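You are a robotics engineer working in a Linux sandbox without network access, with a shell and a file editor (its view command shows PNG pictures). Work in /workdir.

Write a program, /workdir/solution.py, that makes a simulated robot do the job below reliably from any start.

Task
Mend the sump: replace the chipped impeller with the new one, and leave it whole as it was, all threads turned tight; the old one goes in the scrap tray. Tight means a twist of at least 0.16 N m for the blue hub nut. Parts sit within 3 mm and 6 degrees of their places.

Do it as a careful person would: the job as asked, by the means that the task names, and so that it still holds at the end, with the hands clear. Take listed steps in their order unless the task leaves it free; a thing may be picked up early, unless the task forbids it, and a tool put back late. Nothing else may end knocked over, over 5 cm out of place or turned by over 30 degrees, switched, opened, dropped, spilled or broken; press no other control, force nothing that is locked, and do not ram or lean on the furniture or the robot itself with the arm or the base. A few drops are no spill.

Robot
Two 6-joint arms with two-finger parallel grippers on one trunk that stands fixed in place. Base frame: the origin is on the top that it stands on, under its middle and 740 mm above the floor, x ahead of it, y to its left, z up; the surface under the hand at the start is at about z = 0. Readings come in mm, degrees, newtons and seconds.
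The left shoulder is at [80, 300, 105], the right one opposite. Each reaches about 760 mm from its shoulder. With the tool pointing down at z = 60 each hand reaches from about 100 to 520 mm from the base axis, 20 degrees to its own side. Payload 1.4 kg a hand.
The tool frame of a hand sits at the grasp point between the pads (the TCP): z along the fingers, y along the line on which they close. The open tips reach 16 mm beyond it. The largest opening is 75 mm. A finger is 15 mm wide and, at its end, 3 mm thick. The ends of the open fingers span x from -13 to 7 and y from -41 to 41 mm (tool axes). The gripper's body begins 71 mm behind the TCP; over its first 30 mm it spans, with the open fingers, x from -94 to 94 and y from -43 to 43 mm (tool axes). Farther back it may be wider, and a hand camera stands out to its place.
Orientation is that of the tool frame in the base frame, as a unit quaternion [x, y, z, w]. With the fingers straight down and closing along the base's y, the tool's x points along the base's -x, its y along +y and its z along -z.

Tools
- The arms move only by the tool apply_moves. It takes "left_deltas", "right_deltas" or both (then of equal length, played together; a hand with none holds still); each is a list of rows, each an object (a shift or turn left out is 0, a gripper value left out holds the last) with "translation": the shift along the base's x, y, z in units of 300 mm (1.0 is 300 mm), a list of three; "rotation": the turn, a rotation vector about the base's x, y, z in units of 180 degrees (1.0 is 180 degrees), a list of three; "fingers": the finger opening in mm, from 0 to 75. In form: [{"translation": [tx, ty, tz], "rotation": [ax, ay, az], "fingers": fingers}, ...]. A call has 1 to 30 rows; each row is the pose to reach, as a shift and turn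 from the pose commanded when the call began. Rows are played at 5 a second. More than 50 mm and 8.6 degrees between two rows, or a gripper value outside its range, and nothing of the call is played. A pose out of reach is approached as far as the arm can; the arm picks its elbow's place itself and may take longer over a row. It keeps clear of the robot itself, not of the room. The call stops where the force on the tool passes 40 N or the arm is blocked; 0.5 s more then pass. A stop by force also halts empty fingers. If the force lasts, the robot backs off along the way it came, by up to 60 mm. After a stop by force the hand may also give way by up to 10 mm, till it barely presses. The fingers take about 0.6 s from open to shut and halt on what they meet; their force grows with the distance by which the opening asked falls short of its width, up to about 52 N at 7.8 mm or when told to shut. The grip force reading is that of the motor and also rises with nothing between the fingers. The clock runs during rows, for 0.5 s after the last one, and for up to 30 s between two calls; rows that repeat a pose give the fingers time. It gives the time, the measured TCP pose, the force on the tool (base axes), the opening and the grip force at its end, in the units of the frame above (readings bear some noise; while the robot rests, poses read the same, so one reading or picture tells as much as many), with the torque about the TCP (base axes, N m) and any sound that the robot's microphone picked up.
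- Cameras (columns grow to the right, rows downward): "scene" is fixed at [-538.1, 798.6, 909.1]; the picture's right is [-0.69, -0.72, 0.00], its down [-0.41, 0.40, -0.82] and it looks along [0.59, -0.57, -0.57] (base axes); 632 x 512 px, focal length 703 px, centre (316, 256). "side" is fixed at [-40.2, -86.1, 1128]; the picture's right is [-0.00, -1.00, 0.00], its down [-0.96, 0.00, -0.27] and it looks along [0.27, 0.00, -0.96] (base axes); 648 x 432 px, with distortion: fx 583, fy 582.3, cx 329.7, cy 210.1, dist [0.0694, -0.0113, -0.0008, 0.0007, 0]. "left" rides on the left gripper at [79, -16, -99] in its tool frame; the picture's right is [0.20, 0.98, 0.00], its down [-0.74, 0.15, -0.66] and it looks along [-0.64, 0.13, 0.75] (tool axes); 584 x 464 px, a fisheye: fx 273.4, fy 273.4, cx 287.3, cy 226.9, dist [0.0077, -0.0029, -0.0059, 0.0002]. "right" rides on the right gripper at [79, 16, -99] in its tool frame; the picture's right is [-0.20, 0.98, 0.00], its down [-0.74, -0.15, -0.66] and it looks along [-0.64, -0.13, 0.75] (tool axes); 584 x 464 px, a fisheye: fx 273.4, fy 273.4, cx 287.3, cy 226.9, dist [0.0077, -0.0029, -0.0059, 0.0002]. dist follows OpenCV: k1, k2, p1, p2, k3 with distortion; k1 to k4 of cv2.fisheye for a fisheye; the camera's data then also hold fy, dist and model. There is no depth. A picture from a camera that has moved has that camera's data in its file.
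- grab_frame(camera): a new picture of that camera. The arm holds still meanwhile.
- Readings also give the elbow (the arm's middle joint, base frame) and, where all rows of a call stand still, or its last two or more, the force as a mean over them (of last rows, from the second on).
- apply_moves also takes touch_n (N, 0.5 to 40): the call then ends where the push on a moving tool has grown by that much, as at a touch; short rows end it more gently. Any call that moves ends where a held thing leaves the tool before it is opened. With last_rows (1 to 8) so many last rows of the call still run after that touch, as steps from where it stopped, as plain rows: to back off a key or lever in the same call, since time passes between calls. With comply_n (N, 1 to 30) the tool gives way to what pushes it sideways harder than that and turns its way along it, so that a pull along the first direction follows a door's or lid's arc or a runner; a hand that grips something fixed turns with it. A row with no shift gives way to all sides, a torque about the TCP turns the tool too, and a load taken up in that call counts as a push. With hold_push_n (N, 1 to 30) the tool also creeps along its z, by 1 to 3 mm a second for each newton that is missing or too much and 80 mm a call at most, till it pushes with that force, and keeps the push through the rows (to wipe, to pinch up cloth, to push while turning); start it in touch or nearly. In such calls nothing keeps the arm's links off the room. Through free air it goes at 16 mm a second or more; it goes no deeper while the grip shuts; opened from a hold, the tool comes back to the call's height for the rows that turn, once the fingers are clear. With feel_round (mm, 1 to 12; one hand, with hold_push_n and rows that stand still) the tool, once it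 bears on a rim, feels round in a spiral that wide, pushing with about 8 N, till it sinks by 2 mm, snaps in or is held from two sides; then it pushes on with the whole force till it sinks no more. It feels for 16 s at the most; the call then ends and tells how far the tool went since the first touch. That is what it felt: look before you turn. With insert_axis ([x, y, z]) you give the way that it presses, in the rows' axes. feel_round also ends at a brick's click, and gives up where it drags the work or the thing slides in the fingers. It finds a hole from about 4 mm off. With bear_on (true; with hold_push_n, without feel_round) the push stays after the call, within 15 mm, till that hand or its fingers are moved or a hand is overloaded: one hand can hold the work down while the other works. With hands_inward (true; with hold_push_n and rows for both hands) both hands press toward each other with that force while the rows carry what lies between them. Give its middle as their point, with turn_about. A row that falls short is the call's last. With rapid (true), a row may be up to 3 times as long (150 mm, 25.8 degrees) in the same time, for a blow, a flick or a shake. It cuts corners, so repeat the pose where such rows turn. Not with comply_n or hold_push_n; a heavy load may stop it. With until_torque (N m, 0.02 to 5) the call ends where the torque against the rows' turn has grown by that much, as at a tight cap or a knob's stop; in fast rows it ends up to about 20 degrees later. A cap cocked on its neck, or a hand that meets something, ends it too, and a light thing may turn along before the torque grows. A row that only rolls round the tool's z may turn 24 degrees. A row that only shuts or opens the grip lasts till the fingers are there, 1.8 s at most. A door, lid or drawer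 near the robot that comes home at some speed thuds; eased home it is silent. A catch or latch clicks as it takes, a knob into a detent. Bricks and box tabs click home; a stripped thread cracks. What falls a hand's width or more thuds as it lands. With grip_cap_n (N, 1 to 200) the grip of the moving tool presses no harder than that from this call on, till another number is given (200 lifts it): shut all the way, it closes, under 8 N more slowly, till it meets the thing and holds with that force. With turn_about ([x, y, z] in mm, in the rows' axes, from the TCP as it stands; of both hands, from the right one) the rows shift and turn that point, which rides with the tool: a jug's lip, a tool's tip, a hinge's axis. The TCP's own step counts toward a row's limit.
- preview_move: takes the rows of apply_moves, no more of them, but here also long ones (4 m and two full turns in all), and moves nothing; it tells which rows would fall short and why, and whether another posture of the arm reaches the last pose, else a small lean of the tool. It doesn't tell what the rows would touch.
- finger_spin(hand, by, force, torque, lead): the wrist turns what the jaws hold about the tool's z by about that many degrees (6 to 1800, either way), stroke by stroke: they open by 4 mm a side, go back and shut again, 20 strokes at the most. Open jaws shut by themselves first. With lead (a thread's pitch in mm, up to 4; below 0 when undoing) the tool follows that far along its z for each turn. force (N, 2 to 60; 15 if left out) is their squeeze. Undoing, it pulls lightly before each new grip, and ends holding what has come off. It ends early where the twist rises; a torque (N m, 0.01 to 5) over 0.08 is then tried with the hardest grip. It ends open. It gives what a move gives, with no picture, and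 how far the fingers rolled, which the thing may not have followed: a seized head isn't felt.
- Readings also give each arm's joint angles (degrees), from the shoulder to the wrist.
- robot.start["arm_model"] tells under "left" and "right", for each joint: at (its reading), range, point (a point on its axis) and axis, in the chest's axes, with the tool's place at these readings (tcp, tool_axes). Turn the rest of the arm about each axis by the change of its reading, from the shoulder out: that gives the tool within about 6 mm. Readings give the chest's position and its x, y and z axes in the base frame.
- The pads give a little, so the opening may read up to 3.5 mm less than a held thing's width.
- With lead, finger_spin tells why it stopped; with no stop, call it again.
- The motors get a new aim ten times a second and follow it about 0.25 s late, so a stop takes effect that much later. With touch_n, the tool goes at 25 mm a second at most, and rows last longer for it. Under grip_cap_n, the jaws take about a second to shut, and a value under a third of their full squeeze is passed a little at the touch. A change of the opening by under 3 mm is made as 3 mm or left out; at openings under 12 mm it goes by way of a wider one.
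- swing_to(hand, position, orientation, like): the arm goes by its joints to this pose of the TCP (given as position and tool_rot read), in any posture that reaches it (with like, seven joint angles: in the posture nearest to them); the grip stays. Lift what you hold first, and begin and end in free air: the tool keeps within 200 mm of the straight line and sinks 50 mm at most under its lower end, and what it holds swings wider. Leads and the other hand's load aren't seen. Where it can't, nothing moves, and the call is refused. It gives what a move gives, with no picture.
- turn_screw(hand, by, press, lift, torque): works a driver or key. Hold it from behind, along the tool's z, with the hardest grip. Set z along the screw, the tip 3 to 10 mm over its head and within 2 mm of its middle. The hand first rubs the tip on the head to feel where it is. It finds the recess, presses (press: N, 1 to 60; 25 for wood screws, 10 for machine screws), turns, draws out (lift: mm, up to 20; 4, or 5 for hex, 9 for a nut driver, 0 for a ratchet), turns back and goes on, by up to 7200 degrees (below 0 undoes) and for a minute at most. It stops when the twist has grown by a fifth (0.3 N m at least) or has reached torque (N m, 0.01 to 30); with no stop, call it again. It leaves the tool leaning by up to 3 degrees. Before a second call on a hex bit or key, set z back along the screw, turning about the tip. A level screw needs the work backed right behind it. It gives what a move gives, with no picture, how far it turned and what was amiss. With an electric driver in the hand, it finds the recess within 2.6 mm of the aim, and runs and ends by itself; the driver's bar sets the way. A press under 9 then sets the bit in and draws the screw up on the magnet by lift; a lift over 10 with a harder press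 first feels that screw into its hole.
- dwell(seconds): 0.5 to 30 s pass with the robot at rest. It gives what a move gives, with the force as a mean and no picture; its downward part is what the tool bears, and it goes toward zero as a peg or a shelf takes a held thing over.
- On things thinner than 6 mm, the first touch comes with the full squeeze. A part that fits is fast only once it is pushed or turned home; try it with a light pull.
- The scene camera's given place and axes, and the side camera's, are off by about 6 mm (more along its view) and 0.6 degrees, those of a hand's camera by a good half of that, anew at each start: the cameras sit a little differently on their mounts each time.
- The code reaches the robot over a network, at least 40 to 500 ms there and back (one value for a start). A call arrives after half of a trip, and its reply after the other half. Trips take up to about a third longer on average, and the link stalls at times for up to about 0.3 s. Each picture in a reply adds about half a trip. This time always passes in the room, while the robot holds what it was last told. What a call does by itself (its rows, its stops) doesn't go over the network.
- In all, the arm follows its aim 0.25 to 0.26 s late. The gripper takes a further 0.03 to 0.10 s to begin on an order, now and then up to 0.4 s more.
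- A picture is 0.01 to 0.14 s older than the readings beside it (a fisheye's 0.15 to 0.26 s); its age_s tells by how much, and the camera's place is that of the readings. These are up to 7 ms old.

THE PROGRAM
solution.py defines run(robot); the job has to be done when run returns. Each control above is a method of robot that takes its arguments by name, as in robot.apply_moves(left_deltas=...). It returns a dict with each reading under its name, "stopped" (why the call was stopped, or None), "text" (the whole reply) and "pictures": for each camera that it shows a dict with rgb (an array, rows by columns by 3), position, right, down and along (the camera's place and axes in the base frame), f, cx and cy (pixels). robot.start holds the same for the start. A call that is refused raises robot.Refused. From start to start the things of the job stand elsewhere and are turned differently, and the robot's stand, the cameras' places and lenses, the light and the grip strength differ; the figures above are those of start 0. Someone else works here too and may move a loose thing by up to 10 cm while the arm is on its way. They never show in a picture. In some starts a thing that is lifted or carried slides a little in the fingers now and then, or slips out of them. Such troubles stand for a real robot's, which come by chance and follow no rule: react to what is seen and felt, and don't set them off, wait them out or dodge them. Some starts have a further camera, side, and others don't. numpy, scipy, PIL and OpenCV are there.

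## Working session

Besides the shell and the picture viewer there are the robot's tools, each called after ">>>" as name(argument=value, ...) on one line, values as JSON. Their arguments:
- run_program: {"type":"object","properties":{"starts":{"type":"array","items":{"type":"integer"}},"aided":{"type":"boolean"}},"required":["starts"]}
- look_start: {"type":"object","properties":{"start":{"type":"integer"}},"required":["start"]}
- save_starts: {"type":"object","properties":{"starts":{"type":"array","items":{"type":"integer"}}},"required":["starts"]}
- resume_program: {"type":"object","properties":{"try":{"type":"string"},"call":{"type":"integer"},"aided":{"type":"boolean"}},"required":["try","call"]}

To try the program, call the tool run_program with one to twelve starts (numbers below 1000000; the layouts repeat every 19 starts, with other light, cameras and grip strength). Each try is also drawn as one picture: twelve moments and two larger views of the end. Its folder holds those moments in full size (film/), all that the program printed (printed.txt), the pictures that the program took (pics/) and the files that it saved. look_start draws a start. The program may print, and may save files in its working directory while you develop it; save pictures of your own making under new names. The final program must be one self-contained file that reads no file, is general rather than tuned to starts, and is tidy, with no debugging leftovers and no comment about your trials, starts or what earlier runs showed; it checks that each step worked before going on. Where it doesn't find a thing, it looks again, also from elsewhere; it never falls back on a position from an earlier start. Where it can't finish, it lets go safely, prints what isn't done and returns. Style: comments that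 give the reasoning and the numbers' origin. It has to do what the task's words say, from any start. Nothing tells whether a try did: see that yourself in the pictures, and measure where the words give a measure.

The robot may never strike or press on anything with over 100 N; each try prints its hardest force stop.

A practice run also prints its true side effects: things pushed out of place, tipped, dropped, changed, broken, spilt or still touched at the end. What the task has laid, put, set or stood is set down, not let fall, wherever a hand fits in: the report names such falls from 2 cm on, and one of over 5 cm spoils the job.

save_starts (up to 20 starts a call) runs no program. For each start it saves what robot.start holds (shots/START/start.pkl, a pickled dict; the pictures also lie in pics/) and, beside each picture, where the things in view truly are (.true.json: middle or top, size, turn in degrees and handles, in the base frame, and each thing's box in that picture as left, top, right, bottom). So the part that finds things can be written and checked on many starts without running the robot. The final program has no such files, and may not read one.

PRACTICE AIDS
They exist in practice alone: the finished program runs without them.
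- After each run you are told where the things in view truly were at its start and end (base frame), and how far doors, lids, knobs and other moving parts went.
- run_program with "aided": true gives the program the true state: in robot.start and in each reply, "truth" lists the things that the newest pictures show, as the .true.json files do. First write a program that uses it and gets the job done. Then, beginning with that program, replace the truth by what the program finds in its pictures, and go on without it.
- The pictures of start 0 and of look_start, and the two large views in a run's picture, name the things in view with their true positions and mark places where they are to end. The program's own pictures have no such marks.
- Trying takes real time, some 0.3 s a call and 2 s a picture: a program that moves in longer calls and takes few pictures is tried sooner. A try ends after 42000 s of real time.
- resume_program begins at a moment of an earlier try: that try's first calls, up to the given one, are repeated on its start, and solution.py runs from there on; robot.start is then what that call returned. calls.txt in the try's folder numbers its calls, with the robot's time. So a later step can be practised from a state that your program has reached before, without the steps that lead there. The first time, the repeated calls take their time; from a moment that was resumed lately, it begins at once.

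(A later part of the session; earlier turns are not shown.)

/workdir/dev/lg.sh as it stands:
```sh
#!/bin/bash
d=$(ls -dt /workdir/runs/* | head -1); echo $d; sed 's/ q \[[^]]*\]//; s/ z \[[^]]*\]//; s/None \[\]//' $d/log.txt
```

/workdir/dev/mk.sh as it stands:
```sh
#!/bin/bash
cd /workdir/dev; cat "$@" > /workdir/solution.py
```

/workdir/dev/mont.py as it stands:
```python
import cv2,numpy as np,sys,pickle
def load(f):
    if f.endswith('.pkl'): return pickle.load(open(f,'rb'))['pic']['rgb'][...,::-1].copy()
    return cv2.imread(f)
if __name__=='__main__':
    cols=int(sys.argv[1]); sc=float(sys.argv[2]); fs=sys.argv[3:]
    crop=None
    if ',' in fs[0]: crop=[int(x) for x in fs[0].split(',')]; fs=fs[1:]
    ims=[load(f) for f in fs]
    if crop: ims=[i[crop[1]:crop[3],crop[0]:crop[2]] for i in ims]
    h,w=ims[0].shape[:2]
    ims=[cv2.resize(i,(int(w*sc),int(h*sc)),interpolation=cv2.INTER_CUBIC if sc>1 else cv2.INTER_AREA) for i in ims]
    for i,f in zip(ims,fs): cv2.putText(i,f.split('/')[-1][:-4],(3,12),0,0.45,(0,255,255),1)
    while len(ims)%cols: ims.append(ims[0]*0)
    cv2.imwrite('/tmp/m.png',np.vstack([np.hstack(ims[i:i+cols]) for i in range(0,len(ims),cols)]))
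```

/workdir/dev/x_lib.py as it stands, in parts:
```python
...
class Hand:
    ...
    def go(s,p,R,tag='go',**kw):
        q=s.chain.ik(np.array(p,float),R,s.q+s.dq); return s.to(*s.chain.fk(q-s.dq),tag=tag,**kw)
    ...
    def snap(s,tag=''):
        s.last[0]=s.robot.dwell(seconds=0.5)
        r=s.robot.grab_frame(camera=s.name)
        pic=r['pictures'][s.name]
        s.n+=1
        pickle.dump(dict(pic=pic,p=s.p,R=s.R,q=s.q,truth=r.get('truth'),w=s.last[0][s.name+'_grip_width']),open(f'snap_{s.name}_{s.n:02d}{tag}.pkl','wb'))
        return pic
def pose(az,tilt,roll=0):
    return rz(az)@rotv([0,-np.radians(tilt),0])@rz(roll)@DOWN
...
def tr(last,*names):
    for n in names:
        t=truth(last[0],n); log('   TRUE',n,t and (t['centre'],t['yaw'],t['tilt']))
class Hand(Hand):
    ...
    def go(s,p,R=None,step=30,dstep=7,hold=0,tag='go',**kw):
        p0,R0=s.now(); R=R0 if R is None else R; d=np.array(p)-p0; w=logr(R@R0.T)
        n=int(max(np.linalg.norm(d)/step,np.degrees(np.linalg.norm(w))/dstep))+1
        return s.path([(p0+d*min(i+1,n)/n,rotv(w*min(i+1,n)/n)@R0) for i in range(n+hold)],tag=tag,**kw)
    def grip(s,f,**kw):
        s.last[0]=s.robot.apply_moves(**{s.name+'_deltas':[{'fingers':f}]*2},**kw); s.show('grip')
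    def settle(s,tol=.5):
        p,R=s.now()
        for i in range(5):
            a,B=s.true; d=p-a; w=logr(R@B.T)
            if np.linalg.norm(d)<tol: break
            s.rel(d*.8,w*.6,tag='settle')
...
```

>>> resume_program(try="008_start0", call=152, aided=true)

```text
start 0: the program ran to its end; ended at 341 s after 39 calls; force stops 0; side effects: filter screen is still touched; picture: runs/009_start0/film.png
truly, at the start (base frame, mm): new impeller middle [83.0, 150.0, 11.0], turned 133.0 degrees; filter screen middle [283.0, 60.0, 83.0], turned -90.0 degrees; spare spray arm middle [283.0, 60.0, 104.0], turned -90.0 degrees; blue hub nut middle [283.0, 60.0, 125.0], turned -90.0 degrees; scrap tray top [314.0, -146.0, 4.0], turned 109.0 degrees; sump leaflet middle [506.0, -240.0, 133.0], turned -89.0 degrees; white key cap middle [348.0, 450.0, 14.0], turned -95.0 degrees; scrap tray middle [314.0, -146.0, 13.0], turned -71.0 degrees; purple key cap middle [348.0, 510.0, 14.0], turned -85.0 degrees; panel fascia middle [233.0, 475.0, 21.0], turned -92.0 degrees; thumb nut middle [418.0, 540.0, 8.0], turned -90.0 degrees; red key cap middle [348.0, 570.0, 14.0], turned -100.0 degrees; thumb nut middle [418.0, 610.0, 8.0], turned -90.0 degrees; green key cap middle [348.0, 630.0, 14.0], turned -80.0 degrees; grey bonnet middle [173.0, -600.0, 30.0], turned -90.0 degrees
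truly, at the end (base frame, mm): new impeller middle [83.0, 150.0, 11.0], turned 133.0 degrees; filter screen middle [283.0, 61.0, 153.0], turned -90.0 degrees; spare spray arm middle [423.0, 196.0, 10.0], turned -89.0 degrees; blue hub nut middle [334.0, 277.0, 10.0], turned 2.0 degrees; chipped impeller middle [283.0, 14.0, 58.0], turned -90.0 degrees; scrap tray top [314.0, -146.0, 4.0], turned 109.0 degrees; sump leaflet middle [506.0, -240.0, 133.0], turned -89.0 degrees; scrap tray middle [314.0, -146.0, 13.0], turned -71.0 degrees; grey bonnet middle [173.0, -600.0, 30.0], turned -90.0 degrees; white key cap middle [348.0, 450.0, 14.0], turned -95.0 degrees; panel fascia middle [233.0, 475.0, 21.0], turned -92.0 degrees
```

```bash
cd /workdir; dev/lg.sh | cut -c1-150; python3 dev/mont.py 3 1.1 0,0,584,330 runs/009_start0/snap_left_*.pkl; tail -1 runs/009_start0/calls.txt
```

```text
/workdir/runs/009_start0
go t 301.0 P [282.6  61.  162.8] yaw -89.7 F [-5.5, 4.7, -5.4] T [-0.02, -0.11, 0.06] w 65.1 0.1 
go t 302.1 P [284.8  59.9 114. ] yaw -89.7 F [3.0, -5.1, 1.6] T [0.14, 0.03, 0.05] w 65.1 0.1 
settle t 302.9 P [282.5  58.9 112.7] yaw -90.0 F [4.3, -5.0, 0.6] T [0.05, 0.05, 0.0] w 65.1 0.1 
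settle t 303.7 P [281.9  60.7 111.2] yaw -90.1 F [1.5, -2.1, 1.6] T [0.01, 0.03, 0.06] w 65.1 0.1 
settle t 304.6 P [282.   60.7 111.2] yaw -90.2 F [-0.8, 0.7, -0.3] T [0.03, -0.01, 0.01] w 65.1 0.1 
settle t 305.5 P [282.6  60.  112.9] yaw -90.2 F [3.7, -2.4, 1.4] T [0.0, 0.02, 0.02] w 65.1 0.0 
settle t 306.4 P [283.   60.4 112.9] yaw -90.1 F [0.4, -0.5, 0.2] T [-0.01, -0.01, -0.03] w 65.1 0.1 
grip t 309.7 P [282.4  59.8 113.2] yaw -90.2 F [2.5, -3.2, 1.0] T [0.05, 0.03, -0.01] w 41.3 24.7 
   TRUE spare spray arm ([284.0, 60.0, 104.0], -90.0, 0)
go t 311.8 P [282.6  60.5 159.3] yaw -90.2 F [-2.4, 2.9, -3.5] T [-0.07, -0.05, -0.02] w 41.3 25.0 
   TRUE spare spray arm ([284.0, 60.0, 150.0], -90.0, 0)
go t 315.1 P [397.  200.5 166.4] yaw -90.0 F [-3.1, 1.3, -1.9] T [0.02, 0.01, 0.04] w 41.3 24.6 
go t 318.0 P [429.6 198.3  53.1] yaw -89.9 F [-4.5, 1.2, -1.8] T [0.05, -0.07, 0.04] w 41.3 24.5 
   TRUE spare spray arm ([432.0, 195.0, 46.0], -90.0, 0)
go t 321.0 P [429.1 199.2  41.4] yaw -89.9 F [-2.6, 0.6, -1.9] T [0.01, -0.02, 0.0] w 41.3 25.2 stopped in row 5 (left hand): the force on the tool ch
   TRUE spare spray arm ([431.0, 196.0, 34.0], -90.0, 0)
grip t 322.3 P [429.2 199.5  41.3] yaw -89.8 F [-2.3, 0.3, -2.4] T [0.02, -0.02, 0.04] w 65.5 0.1 
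go t 323.1 P [430.7 199.8  68.2] yaw -89.8 F [-1.1, -0.4, -2.2] T [-0.03, -0.05, 0.02] w 65.5 0.1 
   TRUE spare spray arm ([423.0, 196.0, 10.0], -89.0, 0)
go t 326.5 P [333.5 199.3 165. ] yaw -47.7 F [2.6, -0.3, 1.7] T [-0.03, -0.02, -0.06] w 65.5 0.0 
go t 328.1 P [253.9  90.9 166.9] yaw -47.4 F [2.2, 0.4, 0.4] T [0.02, 0.02, -0.06] w 65.5 0.0 
go t 330.5 P [282.3  59.4 162.2] yaw -47.3 F [-3.8, 3.7, -3.8] T [-0.04, -0.03, -0.02] w 65.5 0.0 
go t 333.0 P [283.7  58.9  96.3] yaw -47.3 F [2.6, -3.1, 2.6] T [0.02, 0.01, 0.04] w 65.5 0.1 
settle t 333.9 P [282.7  60.   93.7] yaw -47.4 F [4.5, -3.8, 1.3] T [0.06, 0.06, -0.02] w 65.5 0.0 
grip t 337.4 P [282.4  60.4  93. ] yaw -47.3 F [-1.7, -0.2, 0.5] T [-0.01, -0.01, 0.02] w 36.7 25.3 
   TRUE filter screen ([283.0, 60.0, 83.0], -90.0, 0)
go t 339.9 P [282.6  61.2 163.5] yaw -47.3 F [-2.7, 2.7, -2.4] T [-0.06, 0.0, 0.01] w 36.7 24.8 
   TRUE filter screen ([283.0, 61.0, 153.0], -90.0, 0)
191 341.1 s grab_frame
```

View /tmp/m.png

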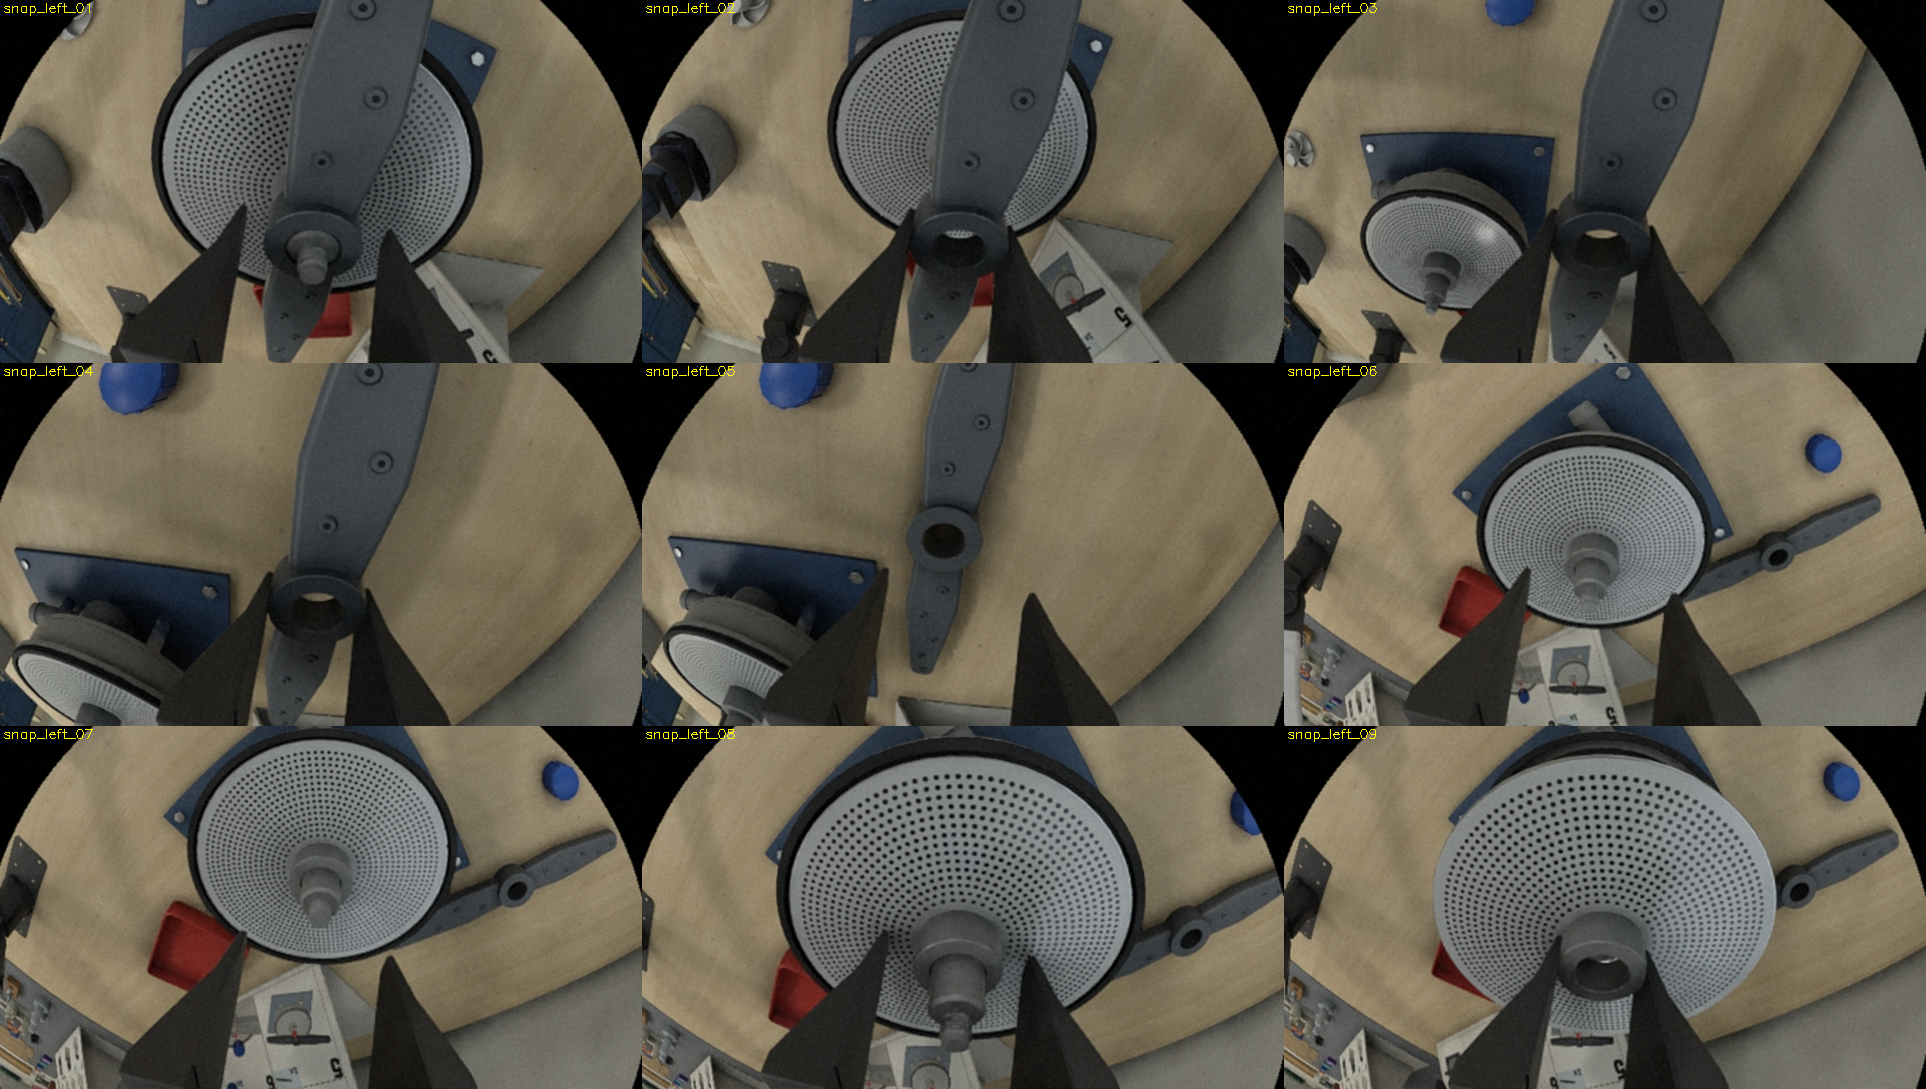

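```bash
cd /workdir
cd dev; cat > e8.py <<'E'
def run(robot):
    last=[robot.start]; L=Hand(robot,'left',last); Rr=Hand(robot,'right',last); az=-47; c=[283,60]
    L.go([218,250,165]); L.go([218,250,40]); L.snap(); tr(last,'filter screen')
    L.go([218,250,14],step=4); tr(last,'filter screen')
    L.grip(60); L.go([218,250,80]); L.snap(); tr(last,'filter screen')
    L.go([218,250,170])
    L.go([233,110,180],pose(az,8)); L.snap()
    L.go([283,50,160],pose(az,8)); L.snap()
    L.go([283,14,155],pose(az,12,50),f=30); L.snap()
    L.go([283,14,100],pose(az,4,50),f=30); L.snap()
    L.go([283,14,160],pose(az,12,50))
    L.go([280,280,170],pose(0,8))
    Rr.go([300,-280,170],pose(0,10))
    Rr.go([253,-40,160],pose(55,10)); Rr.snap()
    Rr.go([283,14,140],pose(55,10),f=30); Rr.snap()
    Rr.go([283,14,100],pose(55,4,30)); Rr.snap()
    Rr.go([283,14,100],pose(55,4,-50)); Rr.snap()
E
./mk.sh kin.py x_st0.py x_lib.py e8.py
```

```text
(no output)
```

>>> resume_program(try="009_start0", call=191, aided=true)

```text
start 0: the program ran to its end; ended at 383 s after 37 calls; force stops 0; side effects: none; picture: runs/010_start0/film.png
truly, at the start (base frame, mm): new impeller middle [83.0, 150.0, 11.0], turned 133.0 degrees; filter screen middle [283.0, 60.0, 83.0], turned -90.0 degrees; spare spray arm middle [283.0, 60.0, 104.0], turned -90.0 degrees; blue hub nut middle [283.0, 60.0, 125.0], turned -90.0 degrees; scrap tray top [314.0, -146.0, 4.0], turned 109.0 degrees; sump leaflet middle [506.0, -240.0, 133.0], turned -89.0 degrees; white key cap middle [348.0, 450.0, 14.0], turned -95.0 degrees; scrap tray middle [314.0, -146.0, 13.0], turned -71.0 degrees; purple key cap middle [348.0, 510.0, 14.0], turned -85.0 degrees; panel fascia middle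 [233.0, 475.0, 21.0], turned -92.0 degrees; thumb nut middle [418.0, 540.0, 8.0], turned -90.0 degrees; red key cap middle [348.0, 570.0, 14.0], turned -100.0 degrees; thumb nut middle [418.0, 610.0, 8.0], turned -90.0 degrees; green key cap middle [348.0, 630.0, 14.0], turned -80.0 degrees; grey bonnet middle [173.0, -600.0, 30.0], turned -90.0 degrees
truly, at the end (base frame, mm): new impeller middle [83.0, 150.0, 11.0], turned 133.0 degrees; debris cup middle [283.0, 106.0, 57.0], turned -90.0 degrees; filter screen middle [222.0, 250.0, 11.0], turned -90.0 degrees; spare spray arm middle [423.0, 196.0, 10.0], turned -89.0 degrees; blue hub nut middle [334.0, 277.0, 10.0], turned 2.0 degrees; chipped impeller middle [283.0, 14.0, 58.0], turned -90.0 degrees; scrap tray top [314.0, -146.0, 4.0], turned 109.0 degrees; scrap tray middle [314.0, -146.0, 13.0], turned -71.0 degrees; white key cap middle [348.0, 450.0, 14.0], turned -95.0 degrees; panel fascia middle [233.0, 475.0, 21.0], turned -92.0 degrees; purple key cap middle [348.0, 510.0, 14.0], turned -85.0 degrees; sump leaflet middle [506.0, -240.0, 133.0], turned -89.0 degrees; thumb nut middle [418.0, 540.0, 8.0], turned -90.0 degrees; red key cap middle [348.0, 570.0, 14.0], turned -100.0 degrees; green key cap middle [348.0, 630.0, 14.0], turned -80.0 degrees; thumb nut middle [418.0, 610.0, 8.0], turned -90.0 degrees
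```

```bash
cd /workdir; dev/lg.sh | cut -c1-150 | head -9; grep -c stopped runs/010_start0/log.txt; python3 dev/mont.py 3 1.6 90,0,490,300 runs/010_start0/snap_left_0[3456].pkl runs/010_start0/snap_right_0[24].pkl; tail -1 runs/010_start0/calls.txt
```

```text
/workdir/runs/010_start0
go t 343.2 P [220.3 249.5 165.2] yaw -47.1 F [1.1, -2.3, 0.4] T [0.05, -0.05, 0.1] w 36.7 24.9 
go t 344.9 P [219.7 252.   44. ] yaw -47.1 F [1.3, -1.3, 2.0] T [0.03, 0.08, 0.05] w 36.7 24.7 
   TRUE filter screen ([222.0, 250.0, 32.0], -90.0, 1)
go t 347.4 P [218.5 252.1  34.9] yaw -47.1 F [0.2, 1.0, 0.4] T [0.0, 0.03, 0.02] w 36.7 25.1 None ["left hand out of reach, approached as far as the a
   TRUE filter screen ([221.0, 251.0, 24.0], -90.0, 1)
grip t 348.7 P [218.8 250.8  34.8] yaw -47.1 F [-0.3, 0.4, 0.6] T [0.01, 0.02, 0.0] w 59.7 0.1 
go t 349.7 P [218.1 250.4  77.1] yaw -47.2 F [-0.4, 0.9, -2.3] T [-0.04, -0.07, -0.04] w 59.7 0.1 
   TRUE filter screen ([222.0, 250.0, 11.0], -90.0, 0)
0
228 382.7 s grab_frame
```

View /tmp/m.png

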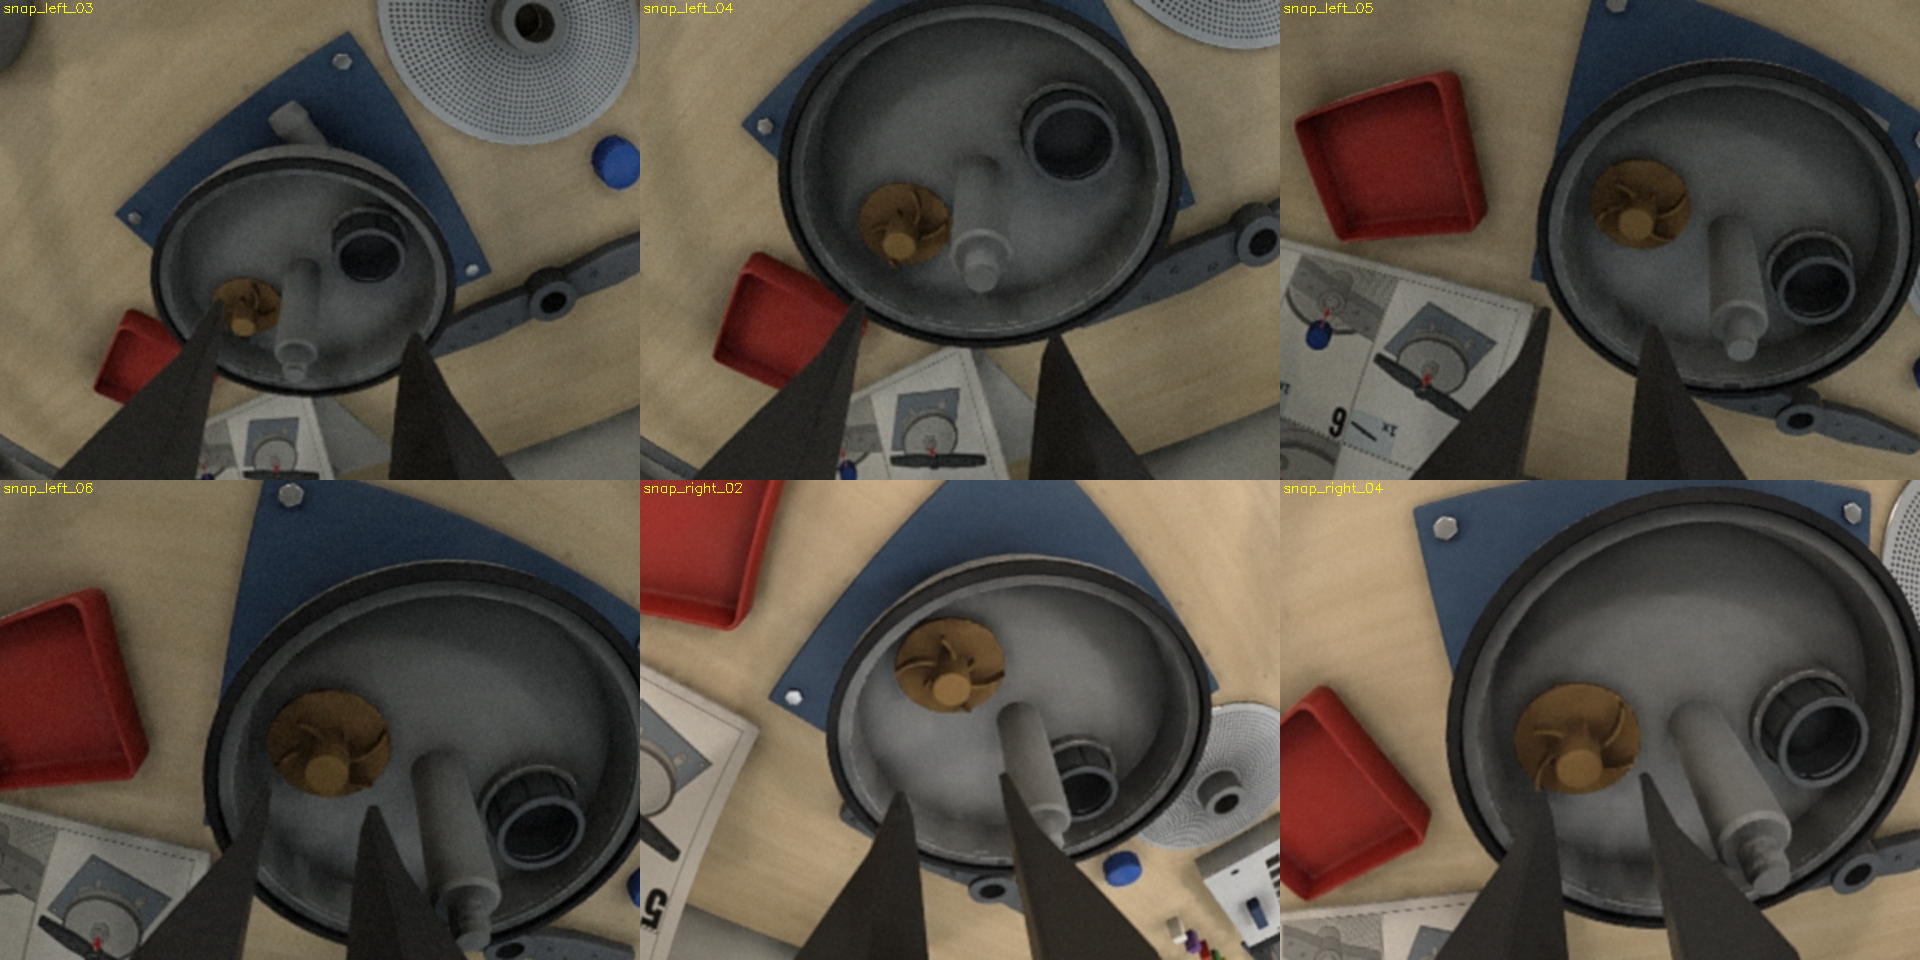

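```bash
cd /workdir; grep -o 'out of reach.*' runs/010_start0/log.txt
cd dev; cat > e9.py <<'E'
def run(robot):
    last=[robot.start]; L=Hand(robot,'left',last); Rr=Hand(robot,'right',last)
    Rr.go([283,14,100],pose(55,4,25),f=30); Rr.go([283,14,75]); Rr.settle(.8); Rr.snap()
    Rr.grip(0,grip_cap_n=35); tr(last,'chipped impeller')
    for z in(80,85,90,95,100):
        Rr.go([283,14,z]); tr(last,'chipped impeller')
    Rr.snap()
    Rr.go([283,14,130],pose(55,8,25)); Rr.snap()
    Rr.go([314,-146,120],pose(35,0,0)); Rr.snap()
    Rr.go([314,-146,27]); tr(last,'chipped impeller'); Rr.grip(35); Rr.go([314,-146,80]); Rr.snap()
    Rr.go([283,-40,120],pose(55,4,0),f=75)
    Rr.go([283,0,105],pose(55,4,0),f=40); Rr.snap()
    Rr.go([283,14,85],pose(55,4,0),f=30); Rr.snap()
    Rr.go([283,14,85],pose(55,4,-50),f=30); Rr.snap()
    Rr.go([283,14,85],pose(55,4,50),f=30); Rr.snap()
    Rr.go([283,14,130],pose(55,8,25))
    Rr.go([280,-280,150],pose(0,5))
E
./mk.sh kin.py x_st0.py x_lib.py e9.py
```

```text
out of reach, approached as far as the arm can: row 3 (row 3: the arm would meet the robot's body; short by 3.0 mm and 0.0 degrees)"]
```

>>> resume_program(try="010_start0", call=228, aided=true)

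```text
start 0: the program ran to its end; ended at 430 s after 43 calls; force stops 0; side effects: none; picture: runs/011_start0/film.png
truly, at the start (base frame, mm): new impeller middle [83.0, 150.0, 11.0], turned 133.0 degrees; filter screen middle [283.0, 60.0, 83.0], turned -90.0 degrees; spare spray arm middle [283.0, 60.0, 104.0], turned -90.0 degrees; blue hub nut middle [283.0, 60.0, 125.0], turned -90.0 degrees; scrap tray top [314.0, -146.0, 4.0], turned 109.0 degrees; sump leaflet middle [506.0, -240.0, 133.0], turned -89.0 degrees; white key cap middle [348.0, 450.0, 14.0], turned -95.0 degrees; scrap tray middle [314.0, -146.0, 13.0], turned -71.0 degrees; purple key cap middle [348.0, 510.0, 14.0], turned -85.0 degrees; panel fascia middle [233.0, 475.0, 21.0], turned -92.0 degrees; thumb nut middle [418.0, 540.0, 8.0], turned -90.0 degrees; red key cap middle [348.0, 570.0, 14.0], turned -100.0 degrees; thumb nut middle [418.0, 610.0, 8.0], turned -90.0 degrees; green key cap middle [348.0, 630.0, 14.0], turned -80.0 degrees; grey bonnet middle [173.0, -600.0, 30.0], turned -90.0 degrees
truly, at the end (base frame, mm): new impeller middle [83.0, 150.0, 11.0], turned 133.0 degrees; filter screen middle [222.0, 250.0, 11.0], turned -90.0 degrees; spare spray arm middle [423.0, 196.0, 10.0], turned -89.0 degrees; blue hub nut middle [334.0, 277.0, 10.0], turned 2.0 degrees; chipped impeller middle [283.0, 14.0, 58.0], turned -90.0 degrees; scrap tray top [314.0, -146.0, 4.0], turned 109.0 degrees; scrap tray middle [314.0, -146.0, 13.0], turned -71.0 degrees; sump leaflet middle [506.0, -240.0, 133.0], turned -89.0 degrees; white key cap middle [348.0, 450.0, 14.0], turned -95.0 degrees; panel fascia middle [233.0, 475.0, 21.0], turned -92.0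 degrees; purple key cap middle [348.0, 510.0, 14.0], turned -85.0 degrees; thumb nut middle [418.0, 540.0, 8.0], turned -90.0 degrees; red key cap middle [348.0, 570.0, 14.0], turned -100.0 degrees; grey bonnet middle [173.0, -600.0, 30.0], turned -90.0 degrees; green key cap middle [348.0, 630.0, 14.0], turned -80.0 degrees; thumb nut middle [418.0, 610.0, 8.0], turned -90.0 degrees
```

```bash
cd /workdir; dev/lg.sh | cut -c1-130 | grep -v settle| head -19; python3 dev/mont.py 3 4 210,110,370,250 runs/011_start0/snap_right_0[126789].pkl; tail -1 runs/011_start0/calls.txt
```

```text
/workdir/runs/011_start0
go t 385.8 P [284.5  12.1 100.3] yaw 79.5 F [-4.5, -5.3, -3.2] T [0.08, -0.05, 0.07] w 29.6 0.0 
go t 386.6 P [284.   11.5  88.2] yaw 79.5 F [0.9, 3.2, 8.8] T [0.19, 0.03, 0.03] w 29.6 0.0 
grip t 394.3 P [272.4  10.2  83.7] yaw 80.4 F [-5.5, -8.7, 18.0] T [1.28, -0.29, 0.13] w 5.9 31.1 
   TRUE chipped impeller ([283.0, 14.0, 58.0], -90.0, 0)
go t 395.1 P [272.3  10.2  83.7] yaw 80.3 F [-5.1, -9.7, 13.9] T [1.11, -0.27, 0.15] w 5.9 31.7 
   TRUE chipped impeller ([283.0, 14.0, 58.0], -90.0, 0)
go t 396.0 P [272.3  10.2  84.6] yaw 80.3 F [-5.8, -11.5, 12.1] T [1.11, -0.3, 0.18] w 5.9 32.0 
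   TRUE chipped impeller ([283.0, 14.0, 58.0], -90.0, 0)
go t 396.8 P [272.1  10.3  85.2] yaw 80.4 F [-3.6, -7.0, 11.8] T [0.9, -0.22, 0.09] w 5.9 31.8 
   TRUE chipped impeller ([283.0, 14.0, 58.0], -90.0, 0)
go t 397.7 P [271.6   9.6  85.2] yaw 80.4 F [-5.9, -9.6, 7.5] T [0.93, -0.26, 0.08] w 5.9 31.7 
   TRUE chipped impeller ([283.0, 14.0, 58.0], -90.0, 0)
go t 398.5 P [272.1   9.1  85.5] yaw 80.3 F [-5.6, -10.0, 6.5] T [0.81, -0.24, 0.05] w 5.9 31.6 
   TRUE chipped impeller ([283.0, 14.0, 58.0], -90.0, 0)
go t 400.9 P [271.7   9.3  88. ] yaw 80.3 F [1.6, 2.2, 1.9] T [-0.23, 0.23, 0.06] w 5.9 31.9 
go t 404.0 P [280.8 -17.1  86.5] yaw 56.1 F [-5.5, -5.4, -4.1] T [0.3, -0.04, -0.07] w 0.0 40.2 stopped in row 6 (right hand): the
go t 406.9 P [288.1 -32.5  81.9] yaw 70.8 F [-10.1, 29.4, 12.4] T [0.17, 0.16, -0.19] w 0.0 40.0 
   TRUE chipped impeller ([283.0, 14.0, 58.0], -90.0, 0)
271 430.1 s apply_moves
```

View /tmp/m.png

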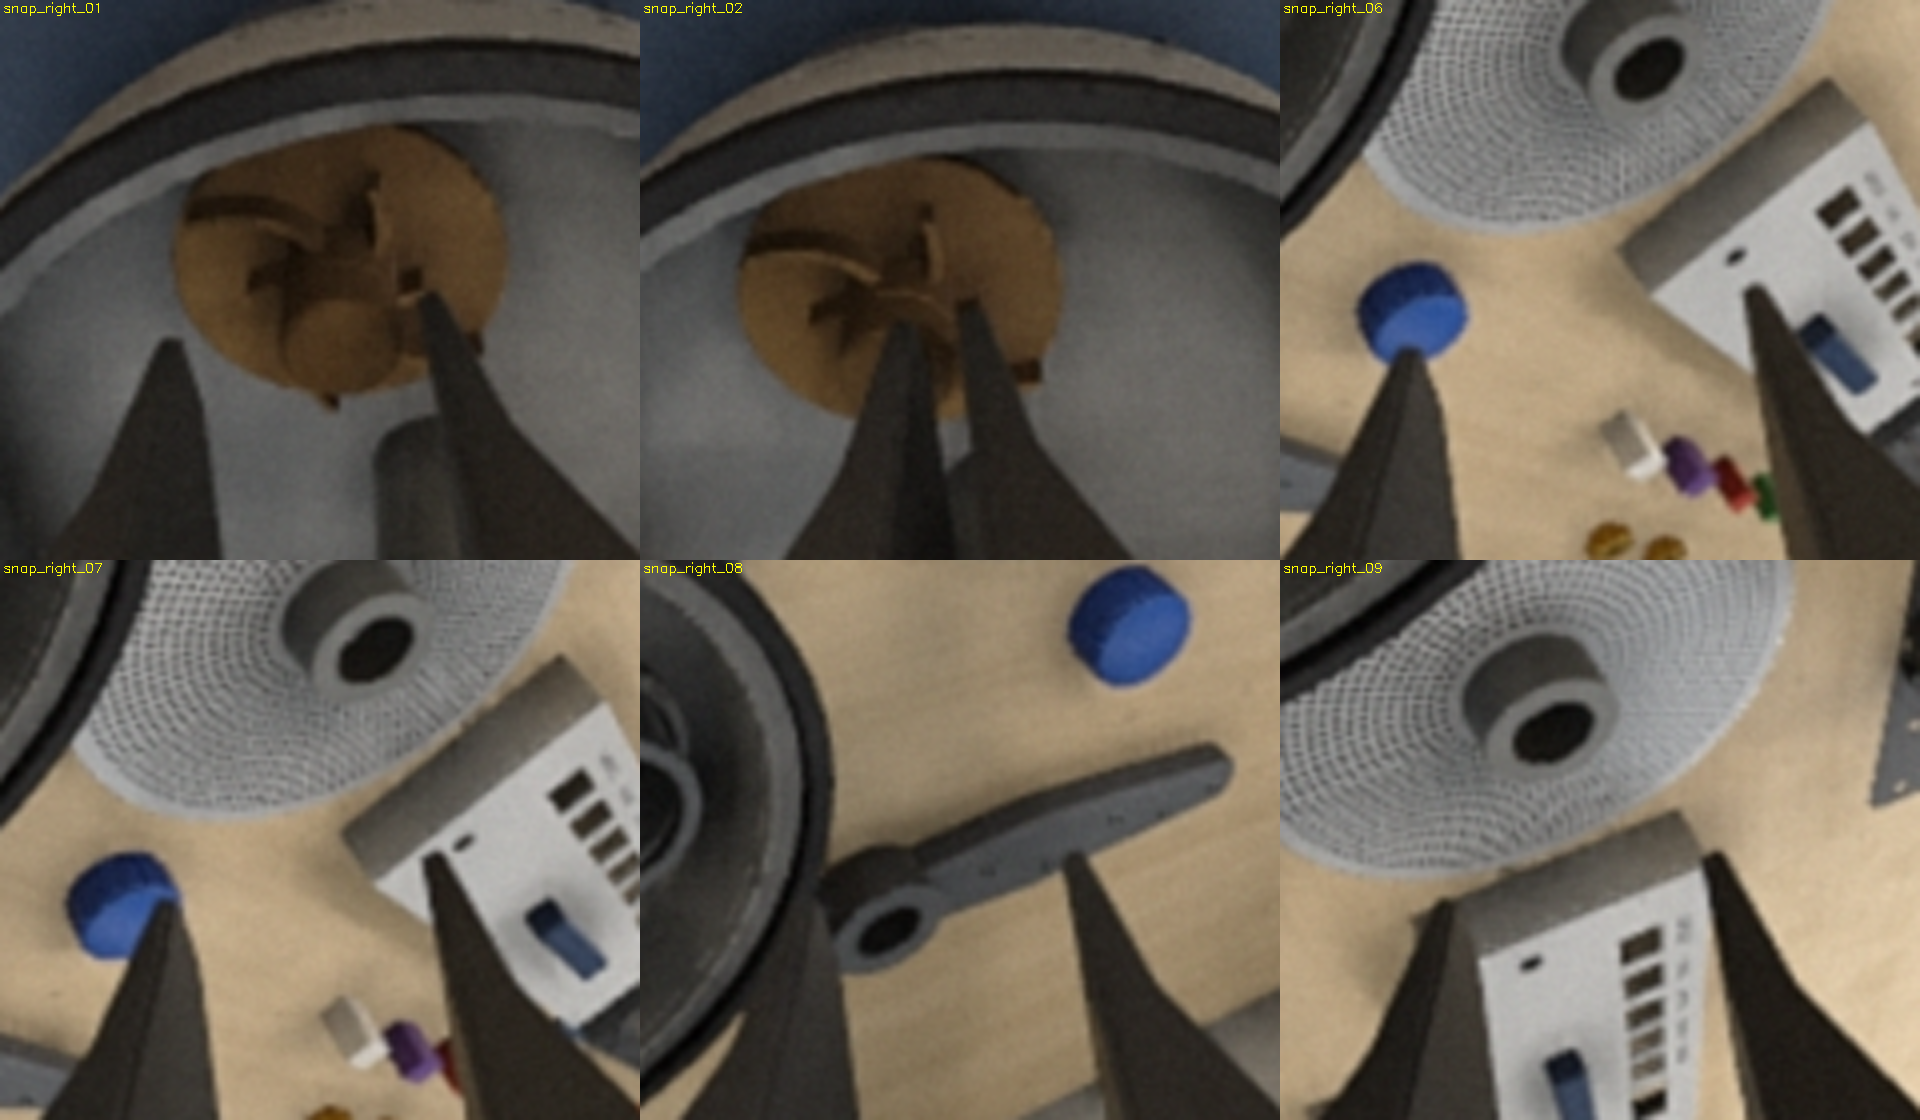

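```bash
cd /workdir; ls; ls dev runs
```

```text
dev
pics
runs
shots
solution.py
start0
dev:
ba1.py
ba2.py
ba3.py
ba4.py
cam.py
dl.py
e1.py
e2.py
e3.py
e4.py
e5.py
e6.py
e7.py
e8.py
e9.py
edge.py
kin.py
lg.sh
mk.sh
mont.py
mounts.pkl
views.pkl
x_lib.py
x_st0.py

runs:
002_start0
003_start0
004_start0
004_start1
004_start15
005_start0
006_start0
006_start15
007_start0
008_start0
009_start0
010_start0
011_start0
```

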